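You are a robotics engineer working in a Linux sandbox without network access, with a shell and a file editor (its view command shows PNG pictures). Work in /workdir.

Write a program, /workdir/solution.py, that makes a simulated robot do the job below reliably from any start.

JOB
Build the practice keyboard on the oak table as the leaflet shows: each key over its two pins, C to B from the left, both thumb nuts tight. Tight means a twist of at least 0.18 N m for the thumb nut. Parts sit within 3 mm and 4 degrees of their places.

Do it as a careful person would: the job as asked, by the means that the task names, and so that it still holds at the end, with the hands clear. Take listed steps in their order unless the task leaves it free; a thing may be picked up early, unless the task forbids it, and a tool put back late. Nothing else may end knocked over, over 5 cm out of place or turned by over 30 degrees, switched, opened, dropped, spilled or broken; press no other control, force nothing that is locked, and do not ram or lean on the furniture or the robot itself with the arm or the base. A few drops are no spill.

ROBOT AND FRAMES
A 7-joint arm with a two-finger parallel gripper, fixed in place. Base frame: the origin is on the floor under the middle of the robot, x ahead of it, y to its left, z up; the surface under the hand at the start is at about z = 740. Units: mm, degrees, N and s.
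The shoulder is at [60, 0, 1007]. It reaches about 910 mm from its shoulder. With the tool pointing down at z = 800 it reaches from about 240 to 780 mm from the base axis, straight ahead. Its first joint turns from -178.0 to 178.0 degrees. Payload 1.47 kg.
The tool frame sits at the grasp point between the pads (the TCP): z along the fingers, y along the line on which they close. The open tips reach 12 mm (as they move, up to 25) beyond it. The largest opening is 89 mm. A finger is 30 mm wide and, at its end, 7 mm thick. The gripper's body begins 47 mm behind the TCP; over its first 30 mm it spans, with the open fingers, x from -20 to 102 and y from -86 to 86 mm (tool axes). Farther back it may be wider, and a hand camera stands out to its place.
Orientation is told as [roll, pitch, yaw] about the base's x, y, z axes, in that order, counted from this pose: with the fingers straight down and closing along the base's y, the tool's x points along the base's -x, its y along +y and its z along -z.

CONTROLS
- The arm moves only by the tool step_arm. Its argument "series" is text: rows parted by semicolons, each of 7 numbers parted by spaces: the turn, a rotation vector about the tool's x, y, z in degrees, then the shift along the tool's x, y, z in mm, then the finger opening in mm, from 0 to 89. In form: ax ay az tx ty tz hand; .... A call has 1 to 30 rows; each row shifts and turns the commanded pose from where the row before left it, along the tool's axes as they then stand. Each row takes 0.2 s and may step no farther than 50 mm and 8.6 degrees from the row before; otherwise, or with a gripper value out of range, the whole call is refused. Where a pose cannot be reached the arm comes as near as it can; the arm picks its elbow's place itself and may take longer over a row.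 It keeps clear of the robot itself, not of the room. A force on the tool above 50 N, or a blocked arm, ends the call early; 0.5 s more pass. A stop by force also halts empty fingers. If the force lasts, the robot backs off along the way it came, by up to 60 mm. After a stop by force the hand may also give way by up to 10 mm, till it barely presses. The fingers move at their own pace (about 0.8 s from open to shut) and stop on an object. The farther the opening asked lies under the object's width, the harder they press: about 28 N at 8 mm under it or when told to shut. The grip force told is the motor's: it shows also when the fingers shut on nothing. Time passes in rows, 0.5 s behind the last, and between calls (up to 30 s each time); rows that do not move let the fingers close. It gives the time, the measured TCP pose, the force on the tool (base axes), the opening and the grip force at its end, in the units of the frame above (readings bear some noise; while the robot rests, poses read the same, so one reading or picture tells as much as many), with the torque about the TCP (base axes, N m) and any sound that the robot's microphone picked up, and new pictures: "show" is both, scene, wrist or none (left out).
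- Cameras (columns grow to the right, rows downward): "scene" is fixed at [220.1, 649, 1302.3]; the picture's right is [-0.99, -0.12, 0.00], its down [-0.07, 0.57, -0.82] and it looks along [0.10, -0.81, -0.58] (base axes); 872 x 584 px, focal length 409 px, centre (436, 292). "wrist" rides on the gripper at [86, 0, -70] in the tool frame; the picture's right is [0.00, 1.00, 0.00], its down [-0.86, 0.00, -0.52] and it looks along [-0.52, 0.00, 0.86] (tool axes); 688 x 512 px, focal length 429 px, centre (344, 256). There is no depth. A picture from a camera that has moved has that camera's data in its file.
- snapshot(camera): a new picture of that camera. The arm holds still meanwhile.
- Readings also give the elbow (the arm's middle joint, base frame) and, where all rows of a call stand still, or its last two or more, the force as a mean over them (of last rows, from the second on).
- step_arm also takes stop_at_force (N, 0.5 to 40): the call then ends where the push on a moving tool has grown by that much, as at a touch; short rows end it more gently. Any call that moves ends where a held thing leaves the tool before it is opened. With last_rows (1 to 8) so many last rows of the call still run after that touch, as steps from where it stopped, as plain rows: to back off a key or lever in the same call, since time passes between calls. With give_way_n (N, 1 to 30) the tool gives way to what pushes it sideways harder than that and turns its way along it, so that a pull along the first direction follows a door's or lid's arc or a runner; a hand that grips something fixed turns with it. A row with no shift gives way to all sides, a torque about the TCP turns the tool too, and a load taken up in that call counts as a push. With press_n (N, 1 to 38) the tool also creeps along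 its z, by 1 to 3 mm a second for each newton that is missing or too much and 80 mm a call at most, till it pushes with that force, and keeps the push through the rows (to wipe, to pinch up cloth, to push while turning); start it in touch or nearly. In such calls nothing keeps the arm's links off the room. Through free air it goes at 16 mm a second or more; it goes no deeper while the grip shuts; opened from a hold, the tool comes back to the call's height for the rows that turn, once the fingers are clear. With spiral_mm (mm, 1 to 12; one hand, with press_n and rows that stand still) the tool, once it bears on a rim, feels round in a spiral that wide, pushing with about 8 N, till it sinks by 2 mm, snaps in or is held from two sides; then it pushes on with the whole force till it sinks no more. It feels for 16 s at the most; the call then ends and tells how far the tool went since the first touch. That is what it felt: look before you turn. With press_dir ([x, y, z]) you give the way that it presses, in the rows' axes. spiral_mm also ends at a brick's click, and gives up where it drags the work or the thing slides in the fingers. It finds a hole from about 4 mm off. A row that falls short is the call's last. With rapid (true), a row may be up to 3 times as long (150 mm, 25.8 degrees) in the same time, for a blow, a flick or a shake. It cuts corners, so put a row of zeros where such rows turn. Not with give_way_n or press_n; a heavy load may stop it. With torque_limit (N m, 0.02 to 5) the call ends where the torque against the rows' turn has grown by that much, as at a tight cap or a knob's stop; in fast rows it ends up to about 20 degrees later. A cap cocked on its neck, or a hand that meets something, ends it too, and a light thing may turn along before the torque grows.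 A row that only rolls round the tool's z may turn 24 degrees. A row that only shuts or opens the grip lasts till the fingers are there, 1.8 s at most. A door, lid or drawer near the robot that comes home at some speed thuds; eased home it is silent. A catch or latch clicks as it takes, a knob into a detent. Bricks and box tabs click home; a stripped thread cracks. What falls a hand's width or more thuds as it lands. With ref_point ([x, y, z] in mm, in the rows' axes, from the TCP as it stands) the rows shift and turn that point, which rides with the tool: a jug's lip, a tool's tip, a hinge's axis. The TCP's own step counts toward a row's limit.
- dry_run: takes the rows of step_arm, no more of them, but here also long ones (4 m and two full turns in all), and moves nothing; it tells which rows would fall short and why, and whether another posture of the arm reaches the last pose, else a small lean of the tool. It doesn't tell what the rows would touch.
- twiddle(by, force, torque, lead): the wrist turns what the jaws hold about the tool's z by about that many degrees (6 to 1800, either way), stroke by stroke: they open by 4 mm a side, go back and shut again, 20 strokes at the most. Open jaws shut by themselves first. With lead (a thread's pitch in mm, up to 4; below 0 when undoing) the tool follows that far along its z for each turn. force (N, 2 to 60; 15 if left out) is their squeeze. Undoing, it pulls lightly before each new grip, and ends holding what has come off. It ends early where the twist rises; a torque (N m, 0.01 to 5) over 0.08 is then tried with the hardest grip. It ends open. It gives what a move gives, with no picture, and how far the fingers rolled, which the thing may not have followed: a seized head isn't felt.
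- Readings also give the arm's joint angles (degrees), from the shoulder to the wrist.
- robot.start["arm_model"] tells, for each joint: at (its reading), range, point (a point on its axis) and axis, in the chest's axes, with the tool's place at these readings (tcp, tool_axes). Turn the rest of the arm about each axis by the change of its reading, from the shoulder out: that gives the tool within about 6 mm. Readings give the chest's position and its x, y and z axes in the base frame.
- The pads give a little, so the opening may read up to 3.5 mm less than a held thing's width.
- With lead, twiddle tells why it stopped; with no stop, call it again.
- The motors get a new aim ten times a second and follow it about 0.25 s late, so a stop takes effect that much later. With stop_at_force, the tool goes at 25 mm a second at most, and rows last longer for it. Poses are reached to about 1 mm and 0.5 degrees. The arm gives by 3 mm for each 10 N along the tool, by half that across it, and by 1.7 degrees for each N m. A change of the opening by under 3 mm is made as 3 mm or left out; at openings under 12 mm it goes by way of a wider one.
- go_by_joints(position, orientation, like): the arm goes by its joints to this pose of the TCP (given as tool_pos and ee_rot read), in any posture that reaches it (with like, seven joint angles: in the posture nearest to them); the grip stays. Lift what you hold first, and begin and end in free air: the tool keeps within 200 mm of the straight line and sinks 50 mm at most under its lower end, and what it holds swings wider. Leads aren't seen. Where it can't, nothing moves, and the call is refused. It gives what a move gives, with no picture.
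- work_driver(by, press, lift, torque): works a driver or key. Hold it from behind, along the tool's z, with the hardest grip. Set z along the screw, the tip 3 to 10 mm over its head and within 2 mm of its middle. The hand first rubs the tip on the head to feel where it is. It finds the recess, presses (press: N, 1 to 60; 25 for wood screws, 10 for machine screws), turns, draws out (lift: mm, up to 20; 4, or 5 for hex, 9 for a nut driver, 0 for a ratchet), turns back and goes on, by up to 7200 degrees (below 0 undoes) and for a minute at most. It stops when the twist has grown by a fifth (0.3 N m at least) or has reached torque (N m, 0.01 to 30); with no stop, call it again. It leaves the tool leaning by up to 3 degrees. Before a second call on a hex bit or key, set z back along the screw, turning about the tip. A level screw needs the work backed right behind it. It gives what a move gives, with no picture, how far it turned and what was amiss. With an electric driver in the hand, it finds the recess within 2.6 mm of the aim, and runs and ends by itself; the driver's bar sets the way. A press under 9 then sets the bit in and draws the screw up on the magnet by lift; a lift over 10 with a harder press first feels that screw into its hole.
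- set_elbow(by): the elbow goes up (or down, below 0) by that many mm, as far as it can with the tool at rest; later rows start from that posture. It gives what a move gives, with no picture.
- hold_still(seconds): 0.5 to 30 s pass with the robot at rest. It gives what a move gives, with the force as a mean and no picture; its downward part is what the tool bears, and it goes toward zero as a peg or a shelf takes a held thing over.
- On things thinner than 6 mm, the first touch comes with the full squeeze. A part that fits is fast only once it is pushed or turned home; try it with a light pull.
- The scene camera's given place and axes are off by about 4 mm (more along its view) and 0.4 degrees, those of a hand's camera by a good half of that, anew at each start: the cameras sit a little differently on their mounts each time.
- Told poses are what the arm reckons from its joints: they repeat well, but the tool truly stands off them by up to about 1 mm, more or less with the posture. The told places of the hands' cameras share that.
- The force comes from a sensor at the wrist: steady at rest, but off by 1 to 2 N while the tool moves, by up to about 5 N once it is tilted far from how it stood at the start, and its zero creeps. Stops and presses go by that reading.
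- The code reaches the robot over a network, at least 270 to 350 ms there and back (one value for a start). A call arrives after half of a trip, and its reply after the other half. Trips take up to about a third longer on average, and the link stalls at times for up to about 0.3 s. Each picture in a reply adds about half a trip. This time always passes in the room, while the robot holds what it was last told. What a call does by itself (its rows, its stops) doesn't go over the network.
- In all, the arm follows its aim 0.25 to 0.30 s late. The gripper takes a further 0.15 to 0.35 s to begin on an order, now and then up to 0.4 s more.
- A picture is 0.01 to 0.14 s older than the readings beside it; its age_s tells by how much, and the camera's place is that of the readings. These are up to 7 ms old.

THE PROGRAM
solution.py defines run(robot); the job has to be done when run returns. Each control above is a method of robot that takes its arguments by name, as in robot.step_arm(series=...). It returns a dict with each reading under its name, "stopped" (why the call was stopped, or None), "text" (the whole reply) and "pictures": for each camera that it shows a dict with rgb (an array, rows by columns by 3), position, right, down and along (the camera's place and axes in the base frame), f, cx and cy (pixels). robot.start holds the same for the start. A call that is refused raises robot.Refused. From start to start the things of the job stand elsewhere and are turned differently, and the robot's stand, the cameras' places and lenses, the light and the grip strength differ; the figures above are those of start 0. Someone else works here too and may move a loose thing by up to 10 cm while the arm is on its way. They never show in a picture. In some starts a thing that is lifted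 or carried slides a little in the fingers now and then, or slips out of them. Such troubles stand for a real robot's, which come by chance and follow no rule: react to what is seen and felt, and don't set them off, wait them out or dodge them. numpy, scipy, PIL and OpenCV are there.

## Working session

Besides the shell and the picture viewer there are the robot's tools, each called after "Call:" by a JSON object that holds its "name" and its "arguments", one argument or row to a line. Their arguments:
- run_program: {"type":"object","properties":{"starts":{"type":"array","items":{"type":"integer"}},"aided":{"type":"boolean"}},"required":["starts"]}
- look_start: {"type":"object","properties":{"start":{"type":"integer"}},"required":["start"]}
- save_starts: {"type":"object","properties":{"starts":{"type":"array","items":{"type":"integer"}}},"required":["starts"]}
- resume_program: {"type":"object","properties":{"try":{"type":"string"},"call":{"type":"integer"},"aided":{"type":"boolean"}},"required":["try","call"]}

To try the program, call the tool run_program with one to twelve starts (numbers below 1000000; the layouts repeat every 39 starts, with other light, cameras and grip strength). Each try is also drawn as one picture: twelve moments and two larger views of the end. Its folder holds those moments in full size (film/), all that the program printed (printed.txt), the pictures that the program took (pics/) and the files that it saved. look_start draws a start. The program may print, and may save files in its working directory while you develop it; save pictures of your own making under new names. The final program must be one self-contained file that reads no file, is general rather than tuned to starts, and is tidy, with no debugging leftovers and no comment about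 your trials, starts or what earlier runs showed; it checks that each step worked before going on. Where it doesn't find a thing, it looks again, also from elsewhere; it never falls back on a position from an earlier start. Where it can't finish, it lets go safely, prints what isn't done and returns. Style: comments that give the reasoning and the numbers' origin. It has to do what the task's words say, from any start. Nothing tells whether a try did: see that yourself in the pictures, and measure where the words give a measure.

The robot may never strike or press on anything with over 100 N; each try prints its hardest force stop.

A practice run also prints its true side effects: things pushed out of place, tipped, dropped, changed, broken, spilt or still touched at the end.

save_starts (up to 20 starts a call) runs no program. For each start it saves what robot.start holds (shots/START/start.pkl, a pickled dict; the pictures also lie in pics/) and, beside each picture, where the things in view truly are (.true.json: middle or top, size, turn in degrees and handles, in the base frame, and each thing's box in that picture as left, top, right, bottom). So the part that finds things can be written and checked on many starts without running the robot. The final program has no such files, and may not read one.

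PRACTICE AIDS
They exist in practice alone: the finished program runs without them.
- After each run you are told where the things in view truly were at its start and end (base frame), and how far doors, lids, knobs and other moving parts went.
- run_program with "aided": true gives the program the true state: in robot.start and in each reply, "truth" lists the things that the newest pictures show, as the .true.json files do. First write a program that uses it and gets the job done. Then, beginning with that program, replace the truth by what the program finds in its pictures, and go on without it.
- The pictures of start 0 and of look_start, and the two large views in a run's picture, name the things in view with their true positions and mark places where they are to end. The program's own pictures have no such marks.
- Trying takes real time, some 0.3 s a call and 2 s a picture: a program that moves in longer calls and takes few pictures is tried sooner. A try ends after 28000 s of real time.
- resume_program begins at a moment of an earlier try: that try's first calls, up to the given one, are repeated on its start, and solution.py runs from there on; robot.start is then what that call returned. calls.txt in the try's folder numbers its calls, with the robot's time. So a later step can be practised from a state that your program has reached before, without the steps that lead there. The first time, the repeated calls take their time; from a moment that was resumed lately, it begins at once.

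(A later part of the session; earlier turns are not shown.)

```bash
cd /workdir/src; wc -l *.py; cat a_head.py b_things.py c_arm.py
```

```text
   72 a_head.py
   85 b_things.py
  108 c_arm.py
  346 d_vision.py
   91 e_plan.py
  431 f_job.py
 1133 total
"""Builds the practice keyboard in the leaflet's order: white keys, sharps, end blocks, key rail, thumb nuts.

Everything is found with the hand camera.  Each part is looked at just before it is gripped, measured again
in the fingers, lowered over its pins by feel, and looked at once more where it sits.

Units are mm, degrees and N.  A pose is a 4x4 matrix.  The frame and every part have their own axes: x toward
the back of the keyboard, y to the player's left, z up.  A part's origin is the foot of its main hole; the
frame's is on the table, under the middle of the row of balance pins.
"""
from collections import Counter, namedtuple
from contextlib import suppress
from functools import cache, cached_property
from itertools import product

import cv2
import numpy as np
from scipy.spatial.transform import Rotation


class Trouble(Exception):
    """A step did not work out."""


# ---------------------------------------------------------------- poses

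def pose(x=0., y=0., z=0., yaw=0., pitch=0., roll=0.):
    T = np.eye(4)
    T[:3, :3] = Rotation.from_euler('ZYX', [yaw, pitch, roll], degrees=True).as_matrix()
    T[:3, 3] = x, y, z
    return T


def twist(shift, turn):
    """The pose made of a shift and a rotation vector."""
    T = np.eye(4)
    T[:3, :3] = cv2.Rodrigues(np.radians(np.array(turn, float)))[0]
    T[:3, 3] = shift
    return T


def hand_pose(x, y, z, yaw, lean=0., side=0.):
    """Fingers down, camera toward yaw; lean swings the fingers toward the camera's side."""
    return pose(x, y, z, yaw, -lean, side) @ np.diag([1., -1, -1, 1])


inv = np.linalg.inv


def apply(T, points):
    return np.asarray(points, float) @ T[:3, :3].T + T[:3, 3]


def turn_of(T):
    return Rotation.from_matrix(T[:3, :3]).as_rotvec(degrees=True)


def yaw_of(T):
    return np.degrees(np.arctan2(T[1, 0], T[0, 0]))


def wrap(angle):
    return (angle + 180) % 360 - 180


def raised(T, by):
    return pose(z=by) @ T


def box(x0, x1, y0, y1, z0, z1):
    return np.array([[x, y, z] for x in (x0, x1) for y in (y0, y1) for z in (z0, z1)], float)


# ---------------------------------------------------------------- the things
# All sizes were triangulated from hand-camera pictures of the kit.

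TABLE = 740.
# Heights over the table: where the keys, blocks, rail and nuts come to rest, and the tops of pins and studs.
KEY_SEAT, BLOCK_SEAT, RAIL_SEAT, NUT_SEAT = 29., 17., 49., 63.
KEY_TOP, PIN_TOP, STUD_TOP = 47., 56.2, 74.7
STUD_X, STUD_Y = -14., 98.

# An octave is 164 wide.  As on a piano, C to E share their 3/7 of it among five tails, F to B the rest among seven.
HEAD_PITCH = 164 / 7
SLOTS = ([82 - (k + .5) * 3 * HEAD_PITCH / 5 for k in range(5)]
         + [82 - 3 * HEAD_PITCH - (k + .5) * 4 * HEAD_PITCH / 7 for k in range(7)])
# Each white key: its slot and the hue of its dot.
WHITES = {'C': (0, 3), 'D': (2, 28), 'E': (4, 52), 'F': (5, 120), 'G': (7, 215), 'A': (9, 280), 'B': (11, 338)}

RED, GREEN, BLUE, GREY = np.array([[1., 0, 0], [0, 1, 0], [0, 0, 1], [.4, .4, .2]])
ANY = np.zeros(3)


def oblong(x, length, width, z):
    return np.array([[x + a * length / 2, b * width / 2, z] for a, b in ((-1, -1), (1, -1), (1, 1), (-1, 1))])


def circle(x, r, z, n=12):
    a = np.arange(n) * 2 * np.pi / n
    return np.c_[x + r * np.cos(a), r * np.sin(a), np.full(n, z)]


class Shape:
    """What a thing looks like: convex solids, and flat patches on its faces.

    Each comes with a tone, the mix of colours that is stronger inside its outline than outside (ANY: unknown).
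    """

    def __init__(self, name, kind, solids, patches, width=0., height=0., holes=()):
        self.name, self.kind, self.solids, self.patches = name, kind, solids, patches
        self.width, self.height, self.holes = width, height, holes
        corners = np.vstack([points for points, _ in solids])
        self.front, self.back = corners[:, 0].min(), corners[:, 0].max()
        self.middle = np.array([(self.front + self.back) / 2, 0, height / 2])


KEY_HOLES = [(oblong(0, 5, 3.7, 18), -GREY), (oblong(47, 8.6, 3.7, 18), -GREY)]


def white_key(name):
    shift = 82 - (list(WHITES).index(name) + .5) * HEAD_PITCH - SLOTS[WHITES[name][0]]
    solids = [(box(-100, 102, -6.2, 6.2, 0, 18), ANY), (box(-148.5, -98, shift - 11.25, shift + 11.25, 0, 18), ANY)]
    shape = Shape(name + ' key', 'white', solids, KEY_HOLES, 12.4, 18, (0, 47))
    shape.hue, shape.dot = WHITES[name][1], circle(-131, 7, 18) + [0, shift, 0]
    return shape


WHITE_KEYS = {name: white_key(name) for name in WHITES}
SHARP = Shape('sharp', 'sharp',
              [(box(-26, 102, -6.2, 6.2, 0, 18), ANY),
               (np.vstack([box(-96, -24, -6.2, 6.2, 0, 18), box(-90.5, -24, -5, 5, 18, 30)]), ANY)],
              KEY_HOLES, 12.4, 30, (0, 47))
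BLOCK = Shape('end block', 'block',
              [(np.vstack([box(-104, 115.5, -14, 14, 0, 32), box(-134.5, -104, -14, 14, 0, 14.5)]), ANY)],
              [(circle(x, 3.75, 32), -GREY) for x in (0, 91)], 28, 32, (0, 91))
RAIL = Shape('key rail', 'rail', [(box(-111, 111, -7.5, 7.5, 0, 14), ANY)],
             [(circle(x, 3.75, 14), -RED) for x in (-98, 98)], 15, 14, (-98, 98))
# A nut's side has the table's colour, so only its top is looked for.
NUT = Shape('thumb nut', 'nut', [(circle(0, 12.9, 14, 24), ANY)], [(circle(0, 3.2, 14), -RED)], 25.5, 14, (0,))
# The frame is known by its three felts.  BOARD and PINS enclose it with all that will be on it.
FRAME = Shape('frame', 'frame',
              [(box(-141, -78.3, -82, 82, 17, 19), -RED), (box(80, 98, -82, 82, 27.7, 29), -RED),
               (box(-3, 3, -82, 82, 27.6, 29), -GREEN)], [])
BOARD = Shape('board', 'frame', [(box(-157, 109, -113, 113, 0, 30), ANY)], [])
PINS = Shape('pins', 'frame', [(box(-27, 98, -111, 111, 0, 77), ANY)], [])
# The leaflet leans back on a stand; its origin is the middle of its lower edge.
LEAFLET = np.array([[x, y, z] for x, z in ((0, 0), (160, 268), (175, 0)) for y in (-222, 222)], float)

SIDES = {'left': STUD_Y, 'right': -STUD_Y}
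Place = namedtuple('Place', 'name shape pose')
# The leaflet's steps 2 to 6; its step 1 is the frame, which lies ready.
STEPS = [[Place(name + ' key', WHITE_KEYS[name], pose(0, SLOTS[slot], KEY_SEAT)) for name, (slot, _) in WHITES.items()],
         [Place(name + ' sharp', SHARP, pose(0, SLOTS[WHITES[name][0] + 1], KEY_SEAT)) for name in 'CDFGA'],
         [Place(side + ' end block', BLOCK, pose(STUD_X, y, BLOCK_SEAT)) for side, y in SIDES.items()],
         [Place('key rail', RAIL, pose(STUD_X, 0, RAIL_SEAT, 90))],
         [Place(side + ' thumb nut', NUT, pose(STUD_X, y, NUT_SEAT)) for side, y in SIDES.items()]]


# ---------------------------------------------------------------- the arm

SHOULDER = np.array([60., 0.])
LEVEL = np.diag([-1., 1, -1])   # the tool's axes at roll = pitch = yaw = 0


def bearing(p):
    return np.degrees(np.arctan2(p[1] - SHOULDER[1], p[0] - SHOULDER[0]))


def radius(p):
    return np.hypot(p[0] - SHOULDER[0], p[1] - SHOULDER[1])


def polar(r, angle):
    return SHOULDER + r * np.array([np.cos(np.radians(angle)), np.sin(np.radians(angle))])


def tip_length(opening):
    """How far the fingertips reach beyond the TCP (felt against the table at these openings)."""
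    return np.interp(opening, [0, 13, 28, 50, 70, 89], [24.7, 25.8, 25.4, 23.5, 19.5, 12.4])


class Arm:
    def __init__(self, robot):
        self.robot = robot
        start, model = robot.start, robot.start['arm_model']
        axes, origin = np.array(start['chest axes']).T, np.array(start['chest position'])
        self.zero, self.limits = np.array(model['at']), np.array(model['range'])
        self.pivots = np.array(model['point']) @ axes.T + origin
        self.hinges = np.array(model['axis']) @ axes.T
        self.hinges /= np.linalg.norm(self.hinges, axis=1)[:, None]
        self.home = twist(axes @ model['tcp'] + origin, (0, 0, 0))
        self.home[:3, :3] = axes @ np.array(model['tool_axes']).T
        self.opening, self.aim = 89., self.home
        self.note(start)
        self.aim = self.at

    def note(self, reading):
        """Take in a reply.  Returns why the arm stopped early, or None."""
        self.reading, self.width = reading, reading['width']
        self.at = pose(*reading['tool_pos'], *reading['ee_rot'][::-1])
        self.at[:3, :3] = self.at[:3, :3] @ LEVEL
        # Rows are relative, so the commanded pose is only reckoned.  The arm follows it in steps of about 1 mm
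        # and 0.5 degrees; whatever the measured pose differs by beyond half a step corrects the reckoning.
        shift, turn = (self.at - self.aim)[:3, 3], turn_of(self.at @ inv(self.aim))
        aim = twist((0, 0, 0), np.clip(-turn, -.3, .3)) @ self.at
        aim[:3, 3] = self.at[:3, 3] - np.clip(.8 * shift, -.5, .5)
        self.aim = aim
        return reading['stopped']

    def forward(self, q):
        """The tool's pose at these joint angles, and its Jacobian (a radian counts as 300 mm)."""
        T, hinges, pivots = np.eye(4), [], []
        for hinge, pivot, angle in zip(self.hinges, self.pivots, q - self.zero):
            hinges.append(T[:3, :3] @ hinge)
            pivots.append(apply(T, pivot))
            joint = twist((0, 0, 0), hinge * angle)
            joint[:3, 3] = pivot - joint[:3, :3] @ pivot
            T = T @ joint
        T, hinges = T @ self.home, np.array(hinges)
        return T, np.vstack([np.cross(hinges, T[:3, 3] - pivots).T, 300 * hinges.T])

    def joints(self, T):
        """Joint angles for T with the elbow up and a margin to every limit, or None."""
        if np.linalg.norm(apply(T, [0, 0, -270]) - self.pivots[1]) > 725:   # the arm's length up to there
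            return None
        toward = bearing(T[:2, 3])
        q = np.array([toward, 15, 0, 110, 0, 50, wrap(toward - np.degrees(np.arctan2(T[0, 1], -T[1, 1])))])
        moving = [0, 1, 3, 4, 5, 6]
        for _ in range(30):
            here, J = self.forward(q)
            miss = np.r_[T[:3, 3] - here[:3, 3], 300 * np.radians(turn_of(T @ inv(here)))]
            if np.linalg.norm(miss) < .1:
                q[6] = wrap(q[6])
                # Below 38 degrees of elbow bend the arm is stretched out.
                inside = np.all((q > self.limits[:, 0] + .5) & (q < self.limits[:, 1] - .5)) and q[3] > 38
                return q if inside else None
            J = J[:, moving]
            step = np.degrees(np.linalg.solve(J.T @ J + 25 * np.eye(6), J.T @ miss))
            q[moving] += step * min(1, 20 / abs(step).max())
        return None

    def through(self, poses, opening=None, **options):
        """One row for each pose.  Returns why the arm stopped early, or None."""
        if opening is not None:
            self.opening = float(opening)
        for first in range(0, len(poses), 30):
            rows = []
            for T in poses[first:first + 30]:
                step, self.aim = inv(self.aim) @ T, T
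                rows.append(' '.join('%.3f' % n for n in (*turn_of(step), *step[:3, 3], self.opening)))
            stopped = self.note(self.robot.step_arm(series='; '.join(rows), **options))
            if stopped:
                return stopped
        return None

    def line(self, goal, step=30., opening=None, **options):
        shift, turn = goal[:3, 3] - self.aim[:3, 3], turn_of(inv(self.aim) @ goal)
        n = int(max(1, np.ceil(np.linalg.norm(shift) / step), np.ceil(np.linalg.norm(turn) / 7)))
        poses = [twist(shift * k / n, (0, 0, 0)) @ self.aim @ twist((0, 0, 0), turn * k / n)
                 for k in range(1, n + 1)]
        return self.through(poses, opening, **options)

    def grip(self, opening):
        return self.through([self.aim] * 3, opening)
```

```bash
cd /workdir/src; cat d_vision.py
```

```text
# ---------------------------------------------------------------- seeing

def sample(image, uv):
    """Colours at pixel positions of any array shape (pixel centres lie at +0.5)."""
    flat = (uv.reshape(-1, 2) - .5).astype(np.float32)
    padded = np.pad(flat, ((0, -len(flat) % 512), (0, 0))).reshape(-1, 512, 2)
    out = cv2.remap(image, padded, None, cv2.INTER_LINEAR, borderMode=cv2.BORDER_REPLICATE)
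    return out.reshape(-1, *image.shape[2:])[:len(flat)].reshape(*uv.shape[:-1], *image.shape[2:])


def camera_pose(picture):
    u, _, v = np.linalg.svd(np.array([picture['right'], picture['down'], picture['along']]).T)
    T = np.eye(4)
    T[:3, :3], T[:3, 3] = u @ v, picture['position']
    return T


class Camera:
    """The hand camera's place on the tool: as told, and the correction for how it really sits."""

    def __init__(self, picture, tool):
        self.on_tool = inv(tool) @ camera_pose(picture)
        self.correction = np.eye(4)


class View:
    def __init__(self, picture, opening, camera):
        self.image = picture['rgb'].astype(np.float32)
        self.f, self.centre = picture['f'], np.array([picture['cx'], picture['cy']])
        self.camera, self.told = camera, camera_pose(picture)
        self.tool = self.told @ inv(camera.on_tool)
        self.clear = np.zeros(self.image.shape[:2], np.uint8)
        self.clear[3:-3, 3:-3] = 1
        # Each finger hides the outline of a pad that widens into a knuckle.
        tip, inner = tip_length(opening), opening / 2
        for side in (-1, 1):
            for thick, start, end, half in ((8, 1, -24, 16), (14, -19, -46, 16), (60, -46, -62, 20)):
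                self.hide(apply(self.tool, box(-half, half, side * inner, side * (inner + thick),
                                               tip + start, tip + end)))

    def hide(self, corners):
        """Leave out the part of the picture that this convex thing fills."""
        fill = np.linspace(corners[:, None], corners[None], 12).reshape(-1, 3)
        fill = fill[(fill - self.eye[:3, 3]) @ self.eye[:3, 2] > 5]
        if len(fill):
            cv2.fillConvexPoly(self.clear, cv2.convexHull(np.round(self.project(fill)).astype(np.int32)), 0)

    @cached_property
    def holes(self):
        return find_holes(self)

    @property
    def eye(self):
        return self.told @ self.camera.correction

    def project(self, points, eye=None):
        eye = self.eye if eye is None else eye
        local = (points - eye[:3, 3]) @ eye[:3, :3]
        return local[..., :2] / np.maximum(local[..., 2:], 1.) * self.f + self.centre

    def on_level(self, uv, z):
        """Where the rays through these pixels meet the height z."""
        eye = self.eye
        rays = np.c_[(uv - self.centre) / self.f, np.ones(len(uv))] @ eye[:3, :3].T
        return eye[:3, 3] + rays * (z - eye[2, 3]) / np.minimum(rays[:, 2:], -.05)

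    def sees(self, uv):
        return sample(self.clear, uv) > 0

    def colours(self, points):
        uv = self.project(points)
        return sample(self.image, uv), self.sees(uv)


def grid(T, xs, ys):
    return apply(T, np.stack(np.broadcast_arrays(xs[:, None], ys[None, :], 0.), -1))


def mosaic(views, points):
    """Mean colour of these points over the views, and whether any view shows them."""
    total, count = 0, 0
    for view in views:
        colour, seen = view.colours(points)
        total, count = total + colour * seen[..., None], count + seen
    return total / np.maximum(count, 1)[..., None], count > 0


def outline(shape, T, view):
    """Points on the edges that the view shows of a shape at T, their outward normals in the picture, and tones."""
    spacing = 6 * np.linalg.norm(apply(T, shape.solids[0][0].mean(0)) - view.eye[:3, 3]) / view.f
    pieces = shape.solids + shape.patches
    flat = [view.project(apply(T, corners)).astype(np.float32) for corners, _ in pieces]
    rings = [cv2.convexHull(uv, returnPoints=False)[:, 0] for uv in flat]
    sides = []
    for uv, ring in zip(flat, rings):
        along = uv[np.roll(ring, -1)] - uv[ring]
        sides.append(np.c_[along[:, 1], -along[:, 0]] / (np.linalg.norm(along, axis=1)[:, None] + 1e-9))
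    points, normals, tones, owner = [], [], [], []
    for k, ((corners, tone), ring) in enumerate(zip(pieces, rings)):
        for a, b, normal in zip(corners[ring], corners[np.roll(ring, -1)], sides[k]):
            # Holes are small but tell the most, so they are sampled more densely.
            n = int(np.ceil(np.linalg.norm(b - a) / spacing * (1 if k < len(shape.solids) else 2)))
            points.append(a + (b - a) * (np.arange(n)[:, None] + 1) / (n + 1))
            normals += [normal] * n
            tones += [tone] * n
            owner += [k] * n
    points, normals, tones, owner = np.vstack(points), np.array(normals), np.array(tones), np.array(owner)
    uv = view.project(apply(T, points))
    keep = view.sees(uv + 3 * normals) & view.sees(uv - 3 * normals)
    for k in range(len(shape.solids)):
        hidden = np.all(((uv[:, None] - flat[k][rings[k]]) * sides[k]).sum(2) < 1.5, axis=1)
        keep &= ~(hidden & (owner != k) & (owner < len(shape.solids)))
    return points[keep], normals[keep], tones[keep], owner[keep]


def find_edges(view, uv, normals, tones, reach):
    """The offset (pixels, outward) and strength of the clearest edge within reach of each point."""
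    steps = np.arange(-reach - 1.5, reach + 1.51, .5)
    across = normals[:, ::-1] * [1, -1]
    line = uv[:, None] + steps[:, None] * normals[:, None]
    profile = sum(sample(view.image, line + k * across[:, None]) for k in (-1, 0, 1)) / 3
    drop, steps = profile[:, :-3] - profile[:, 3:], steps[:-3] + .75
    strength = np.where(tones.any(1)[:, None], np.maximum((drop * tones[:, None]).sum(2), 0),
                        np.linalg.norm(drop, axis=2) / 1.5)
    best = (strength * (1 - .3 * (steps / (reach + 1)) ** 2)).argmax(1)
    peak = strength[np.arange(len(uv)), best]
    weight = np.maximum(strength - peak[:, None] / 2, 0) * (abs(steps - steps[best][:, None]) <= 1.5)
    return (weight * steps).sum(1) / (weight.sum(1) + 1e-9), peak


EDGE = 6.   # grey levels across 1.5 pixels; grain and wood figure stay under it
ON_TABLE = np.array([10, 10, 1e-3, 1e-3, 1e-3, 5])


def fit(shape, T, views, leeway=ON_TABLE, reaches=(3, 1.5), calibrate=False):
    """Move a shape from T till its edges lie on those in the views.

    leeway is how far it is expected to be off (shift and turn in its own axes).  With calibrate, the camera's
    correction is fitted too.  Returns the pose and, for each piece, [edge points in view, those that agree].
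    """
    camera = views[0].camera
    leeway = np.r_[leeway, 5, 5, 5, .5, .5, .5] if calibrate else np.asarray(leeway, float)
    start, mount, x = T, camera.correction, np.zeros(len(leeway))

    def state(x):
        return start @ twist(x[:3], x[3:6]), mount @ twist(x[6:9], x[9:]) if calibrate else mount

    def misses(x):
        T, correction = state(x)
        return np.concatenate([((view.project(apply(T, points), view.told @ correction) - target) * normals).sum(1)
                               for view, points, target, normals in matches])

    tally = np.zeros((len(shape.solids + shape.patches), 2))
    for reach in reaches:
        matches, owners, tally = [], [], tally * 0
        for view in views:
            points, normals, tones, owner = outline(shape, T, view)
            if len(points):
                uv = view.project(apply(T, points))
                offset, strength = find_edges(view, uv, normals, tones, reach)
                clear = strength > EDGE
                matches.append((view, points[clear], (uv + offset[:, None] * normals)[clear], normals[clear]))
                owners += list(owner[clear])
                np.add.at(tally[:, 0], owner, 1)
        if len(owners) < 8:
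            return T, tally
        for scale in (reach, reach / 2, .5):
            miss = misses(x)
            J = np.stack([(misses(x + 1e-3 * unit) - miss) / 1e-3 for unit in np.eye(len(x))], 1)
            weight = 1 / (1 + (miss / scale) ** 2)
            x = x - np.linalg.solve(J.T @ (J * weight[:, None]) + np.diag(1 / leeway ** 2),
                                    J.T @ (weight * miss) + x / leeway ** 2)
        T, camera.correction = state(x)
        np.add.at(tally[:, 1], owners, abs(misses(x)) < 1.2)
    return T, tally


def agreement(tally):
    return tally[:, 1].sum() / max(tally[:, 0].sum(), 1)


def find_frame(views):
    """The frame's pose from its front felt, a green patch of 164 by 63, or None."""
    cell = 2.5
    xs, ys = np.arange(-300, 900, cell), np.arange(-800, 900, cell)
    colour, seen = mosaic(views, grid(pose(z=TABLE + 19), xs, ys))
    green = seen & (colour[..., 1] > 1.15 * colour[..., 0] + 5) & (colour[..., 1] > colour[..., 2] + 5)
    best = (.6, None)
    for contour in cv2.findContours(green.astype(np.uint8), cv2.RETR_EXTERNAL, cv2.CHAIN_APPROX_SIMPLE)[0]:
        corners = cv2.boxPoints(cv2.minAreaRect(contour))[:, ::-1] * cell + [xs[0], ys[0]]
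        short, long = sorted((corners[1] - corners[0], corners[2] - corners[1]), key=np.linalg.norm)
        if abs(np.linalg.norm(long) - 164) < 25 and abs(np.linalg.norm(short) - 63) < 20:
            for way in (short, -short):
                guess = pose(*corners.mean(0), TABLE, np.degrees(np.arctan2(way[1], way[0]))) @ pose(x=109.6)
                T, tally = fit(FRAME, guess, views, reaches=(10, 5, 3), leeway=[10, 10, 5, 1e-3, 1e-3, 5])
                best = max(best, (agreement(tally) + .3, T), key=lambda pair: pair[0])
    return None if best[1] is None else pose(*best[1][:2, 3], TABLE, yaw_of(best[1]))


def find_holes(view):
    """Pixels of dark spots that are lighter all round at 5.4 mm: just beyond any hole, just within any part."""
    cell, height, width = .7, *view.clear.shape
    foot = view.eye[:2, 3]
    corners = view.on_level(np.array([[0, 0], [width, 0], [0, height], [width, height]]), 762)[:, :2]
    low, high = np.maximum(corners.min(0), foot - 450), np.minimum(corners.max(0), foot + 450)
    points = grid(pose(z=762), np.arange(low[0], high[0], cell), np.arange(low[1], high[1], cell))
    colour, seen = view.colours(points)
    light = cv2.GaussianBlur(np.log(colour + 12), (0, 0), 1.2)
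    ring = cv2.circle(np.zeros((17, 17), np.uint8), (8, 8), 8, 1)
    depth = (cv2.erode(light, ring) - light).max(2) * cv2.erode(seen.astype(np.uint8), ring)
    found = []
    for i, j in np.argwhere((depth > .15) & (depth == cv2.dilate(depth, np.ones((13, 13))))):
        near = np.s_[max(i - 7, 0):i + 8, max(j - 7, 0):j + 8]
        weight = np.maximum(depth[near] - .2 * depth[i, j], 0)
        found.append((points[near] * weight[..., None]).sum((0, 1)) / weight.sum())
    return view.project(np.reshape(found, (-1, 3)))


class Part:
    def __init__(self, shape, T, score=1.):
        self.shape, self.pose, self.score = shape, T, score

    @property
    def middle(self):
        return apply(self.pose, self.shape.middle)


def tint(views, T, points):
    """Median colour of these points of a part, or NaN where no view shows them."""
    colours = np.vstack([colour[seen] for colour, seen in (view.colours(apply(T, points)) for view in views)])
    return np.median(colours, 0) + 4 if len(colours) else np.full(3, np.nan)


def right_colours(shape, T, views):
    """Colours are compared as ratios, which exposure hardly changes.

    Against red, the table has 0.6 to 0.8 of green and 0.3 to 0.55 of blue, a key's tail over 0.83 and 0.54.
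    """
    def along(z, *xs):
        return tint(views, T, [[x, 0, z] for x in xs])

    if shape.kind in ('white', 'sharp'):
        tail, end = along(18, 10, 18, 26, 34), along(18, 60, 72, 84, 94)
        if not tail[1] > .8 * tail[0] or not tail[2] > .48 * tail[0] or end[1] < max(.79 * end[0], .5 * tail[1]):
            return False
        top = along(shape.height, -35, -45, -55, -65, -75, -85)
        if shape.kind == 'white':
            return top[2] > .8 * top[0] and top[1] > .6 * tail[1]
        return top[2] > .6 * top[0] and top[1] < .9 * tail[1]
    if shape.kind == 'nut':
        top = tint(views, T, circle(0, 8, 14))
        plain = any(seen.all() and np.ptp(colour[:, 0]) < .3 * top[0]
                    for colour, seen in (view.colours(apply(T, circle(0, 8, 14))) for view in views))
        return plain and top[1] > .66 * top[0] and top[2] < 1.02 * top[0] and top[0] > 90
    top = along(shape.height, -70, -45, -20, 20, 45, 70)
    return top[1] < .6 * top[0] if shape.kind == 'rail' else top[2] > .8 * top[0]


def dot_miss(shape, T, views):
    """How far (degrees) the hue of a white key's dot is from this key's; white and the grey letter add no hue."""
    disc = np.vstack([shape.dot, (shape.dot + shape.dot.mean(0)) / 2])
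    colours = np.vstack([colour[seen] for colour, seen in (view.colours(apply(T, disc)) for view in views)])
    if len(colours) < 12:
        return 180.
    r, g, b = colours.mean(0) / tint(views, T, [[x, 0, 18] for x in (-50, -70, -90, -105, -115)])
    return abs(wrap(np.degrees(np.arctan2(np.sqrt(3) * (g - b), 2 * r - g - b)) - shape.hue))


def confirm(shape, T, views, reaches=(3, 1.5)):
    """The part, if the views bear out a shape lying about at T; else None."""
    T, tally = fit(shape, T, views, reaches=reaches)
    solids, holes = tally[:len(shape.solids)], tally[len(shape.solids):]
    if solids[:, 0].min() < 8 or holes[:, 0].sum() < 4 or not right_colours(shape, T, views):
        return None
    score = min(agreement(solids), (solids[:, 1] / solids[:, 0]).min() + .2, agreement(holes) + .25)
    if shape.kind == 'white':
        score -= dot_miss(shape, T, views) / 150
    return Part(shape, T, score) if score > (.7 if shape.kind in ('nut', 'rail') else .5) else None


def sits(shape, goal, view):
    """Whether the view, taken from over the back of the frame, shows the part seated at goal."""
    T, tally = fit(shape, goal, [view], [.7, .4, .5, .2, .3, .4], (4, 2))
    if agreement(tally[:len(shape.solids)]) < .5 or np.linalg.norm((T - goal)[:2, 3]) > 2.5:
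        return False
    if shape.kind not in ('white', 'sharp'):
        return True
    # A key caught on its neighbour stands high in front, where the slanting view then shows it too far forward.
    y, front, plain = (shape.dot[:, 1].mean(), -148.5, -110) if shape.kind == 'white' else (0, -90.5, -70)
    own, inside, outside = (tint([view], goal, [[x, y + d, shape.height] for d in (-2, 0, 2)])
                            for x in (plain, front + 4.5, front - 7))
    return np.linalg.norm(outside - own) > 2 * np.linalg.norm(inside - own) + 20


def covers(part, points, margin):
    """Which of these points lie over the part's outline, widened by a margin."""
    local = apply(inv(part.pose), points)[..., :2]
    return np.any([np.all((local > corners[:, :2].min(0) - margin) & (local < corners[:, :2].max(0) + margin), -1)
                   for corners, _ in part.shape.solids], 0)


def spine(part):
    return apply(part.pose, [[x, 0, 0] for x in np.linspace(part.shape.front + 8, part.shape.back - 8, 30)])


def find_parts(views, frame):
    """The parts that lie the right way up on the table.  Holes at the right distance suggest them."""
    found, holes = [], [view.holes for view in views]
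    for shapes, z in (([SHARP, *WHITE_KEYS.values()], 18), ([BLOCK], 32), ([RAIL], 14), ([NUT], 14)):
        spots = np.vstack([view.on_level(uv, TABLE + z) for view, uv in zip(views, holes)])
        spots = spots[~covers(Part(BOARD, frame), spots, 0), :2]
        spots = spots[~np.tril(np.linalg.norm(spots[:, None] - spots, axis=2) < 2, -1).any(1)]
        first, last = shapes[0].holes[0], shapes[0].holes[-1]
        apart = np.linalg.norm(spots[:, None] - spots, axis=2)
        for i, j in np.argwhere(abs(apart - (last - first)) <= min(last - first, 3)):
            way = spots[j] - spots[i]
            T = pose(*(spots[i] + spots[j]) / 2, TABLE, np.degrees(np.arctan2(way[1], way[0])))
            T = T @ pose(-(first + last) / 2)
            if any(part.shape in shapes and part.score > .75 and abs(part.pose - T)[:3, 3].max() < 4
                   for part in found):
                continue
            near = [view for view in views
                    if view.colours(apply(T, [[x, 0, z] for x in (shapes[-1].front, 0, shapes[-1].back)]))[1].any()]
            for shape in shapes if near else ():
                if right_colours(shape, T, near) and (shape.kind != 'white' or dot_miss(shape, T, near) < 60):
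                    found += filter(None, [confirm(shape, T, near, (4, 2, 1.5))])
    parts = []
    for part in sorted(found, key=lambda part: (part.shape is NUT, -part.score)):
        if not any(covers(other, spine(part), 2).any() for other in parts):
            parts.append(part)
    return parts


def find_leaflet(views, frame):
    """The middle of the leaflet's lower edge: 443 mm of white paper that begin behind the frame."""
    best, xs, ys = (-np.inf, None), np.arange(110, 420, 3.), np.arange(-600, 600, 5.)
    colour, _ = mosaic(views, grid(frame @ pose(z=3), np.arange(-200, 720, 3.), np.arange(-750, 750, 3.)))
    paper = np.clip(colour.min(2) / (colour.max(2) + 20), .4, .75).astype(np.float32)
    for yaw in range(-30, 31):
        strip = sample(paper, (grid(pose(yaw=yaw), xs, ys)[..., 1::-1] + [750, 200]) / 3 + .5)
        step = cv2.blur(strip[3:] - strip[:-3], (89, 2), borderType=cv2.BORDER_CONSTANT)
        i, j = np.unravel_index(step.argmax(), step.shape)
        best = max(best, (step[i, j], frame @ pose(yaw=yaw) @ pose(xs[i] + 3, ys[j])), key=lambda b: b[0])
    return best[1] if best[0] > .08 else None
```

```bash
cd /workdir/src; cat e_plan.py
```

```text
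# ---------------------------------------------------------------- room to move

def hand_points(opening):
    """Points on the outside of the fingers, knuckles, camera and wrist, in the tool's axes."""
    tip, inner = tip_length(opening), opening / 2
    fingers = [[x, side * (inner + out), tip - up] for x in np.linspace(-15, 15, 5) for side in (-1, 1)
               for out, up in ((0, 0), (3.5, 0), (7, 0), (7, 10), (10, 20), (12, 35))]
    return np.vstack([fingers, box(-20, 20, -inner - 42, inner + 42, tip - 50, -100), box(60, 105, -25, 25, -47, -100),
                      box(-65, -30, -20, 20, -90, -150), box(-50, 50, -50, 50, -150, -280)])


def part_points(shape):
    corners = np.vstack([corners for corners, _ in shape.solids])
    (_, right, _), (_, left, _) = corners.min(0), corners.max(0)
    return np.array([[x, y, 0] for x in np.linspace(shape.front, shape.back, 12) for y in (right, left)])


def gap_to(part, points):
    """About how far the points stay from a part; below zero inside it."""
    local, gaps = apply(inv(part.pose), points), []
    for corners, _ in part.shape.solids:
        low = [*corners.min(0)[:2], -np.inf]
        gaps.append(np.maximum(low - local, local - corners.max(0)).max(-1).min())
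    return min(gaps)


def gap_to_leaflet(leaflet, points):
    x, y, z = apply(inv(leaflet), points).reshape(-1, 3).T
    return np.max([abs(y) - 222, z - 268, .512 * z - .859 * x, x - 175], 0).min()


def arc_of(T):
    """A tool pose as radius, bearing, height, the wrist's turn against the bearing, lean and side lean."""
    yaw, pitch, roll = Rotation.from_matrix(T[:3, :3] * [1, -1, -1]).as_euler('ZYX', degrees=True)
    toward = bearing(T[:2, 3])
    return np.array([radius(T[:2, 3]), toward, T[2, 3], wrap(yaw - toward), -pitch, roll])


def sweep(arcs):
    """Rows round the base through these arcs.  The wrist never has to pass its stop, which lies at 180."""
    poses = []
    for a, b in zip(arcs, arcs[1:]):
        d = b - a
        way = np.linalg.norm([d[0], np.radians(d[1]) * max(a[0], b[0]), d[2]])
        turn = np.linalg.norm([d[1] + d[3], d[4], d[5]])
        for r, toward, z, wrist, lean, side in np.linspace(a, b, int(max(way / 32, turn / 7)) + 2)[1:]:
            poses.append(hand_pose(*polar(r, toward), z, toward + wrist, lean, side))
    return poses


def blend(start, end):
    """Poses along the straight way, at most 10 mm and 3 degrees apart."""
    shift, turn = end[:3, 3] - start[:3, 3], turn_of(inv(start) @ end)
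    n = int(max(np.linalg.norm(shift) / 10, np.linalg.norm(turn) / 3)) + 1
    return [twist(shift * k / n, (0, 0, 0)) @ start @ twist((0, 0, 0), turn * k / n) for k in range(1, n + 1)]


class Grasp(namedtuple('Grasp', 'tool width opening side', defaults=[0])):
    """The tool's pose on a part, the part's width there, the opening round it, and the hand's sideways lean."""

    @property
    def eased(self):
        """The pose for letting go.  The pads tip a part by all their lean or by none of it; half is taken back."""
        return pose(roll=-self.side / 2) @ self.tool


@cache
def any_grasps(shape):
    """Grasps that will do to move a part, the upright ones near its middle first.

    Leaning the hand adds up to 150 mm of reach.  Beyond 30 degrees sideways the upper finger would miss a key.
    """
    options = []
    for corners, _ in shape.solids:
        (front, right, bottom), (back, left, top) = corners.min(0), corners.max(0)
        edges = [np.linspace([front, y, top], [back, y, top], int(back - front)) for y in (right, left)]
        for x, turn, lean, side in product(np.linspace(front + 11, back - 11, int(back - front) // 30 + 1),
                                           (0, 180), (0, 15, 30, 45), range(-30, 31, 5)):
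            # Leaning sideways, the fingers straddle the part's upper 9 mm.
            opening = (left - right) * np.cos(np.radians(side)) + 9 * np.sin(np.radians(abs(side))) + 8
            tool = pose(x, (left + right) / 2, top - 4.5, roll=side) @ hand_pose(0, 0, 0, turn, lean)
            fingers = hand_points(opening)
            tool = tool @ pose(z=(apply(tool, fingers)[:, 2].min() - max(1.5, top - 20)) / -tool[2, 2])
            # Both pads have to cover 10 mm of a top edge.
            covered = min(((abs(p[:, 0]) < 15) & (p[:, 2] < tip_length(opening) - 2.5)).sum()
                          for p in (apply(inv(tool), edge) for edge in edges))
            if covered >= 10 and gap_to(Part(shape, np.eye(4)), apply(tool, fingers)) > 1:
                options.append((3 * abs(side) + lean + abs(x) / 3, Grasp(tool, left - right, opening, side)))
    return [grasp for _, grasp in sorted(options, key=lambda option: option[0])]
```

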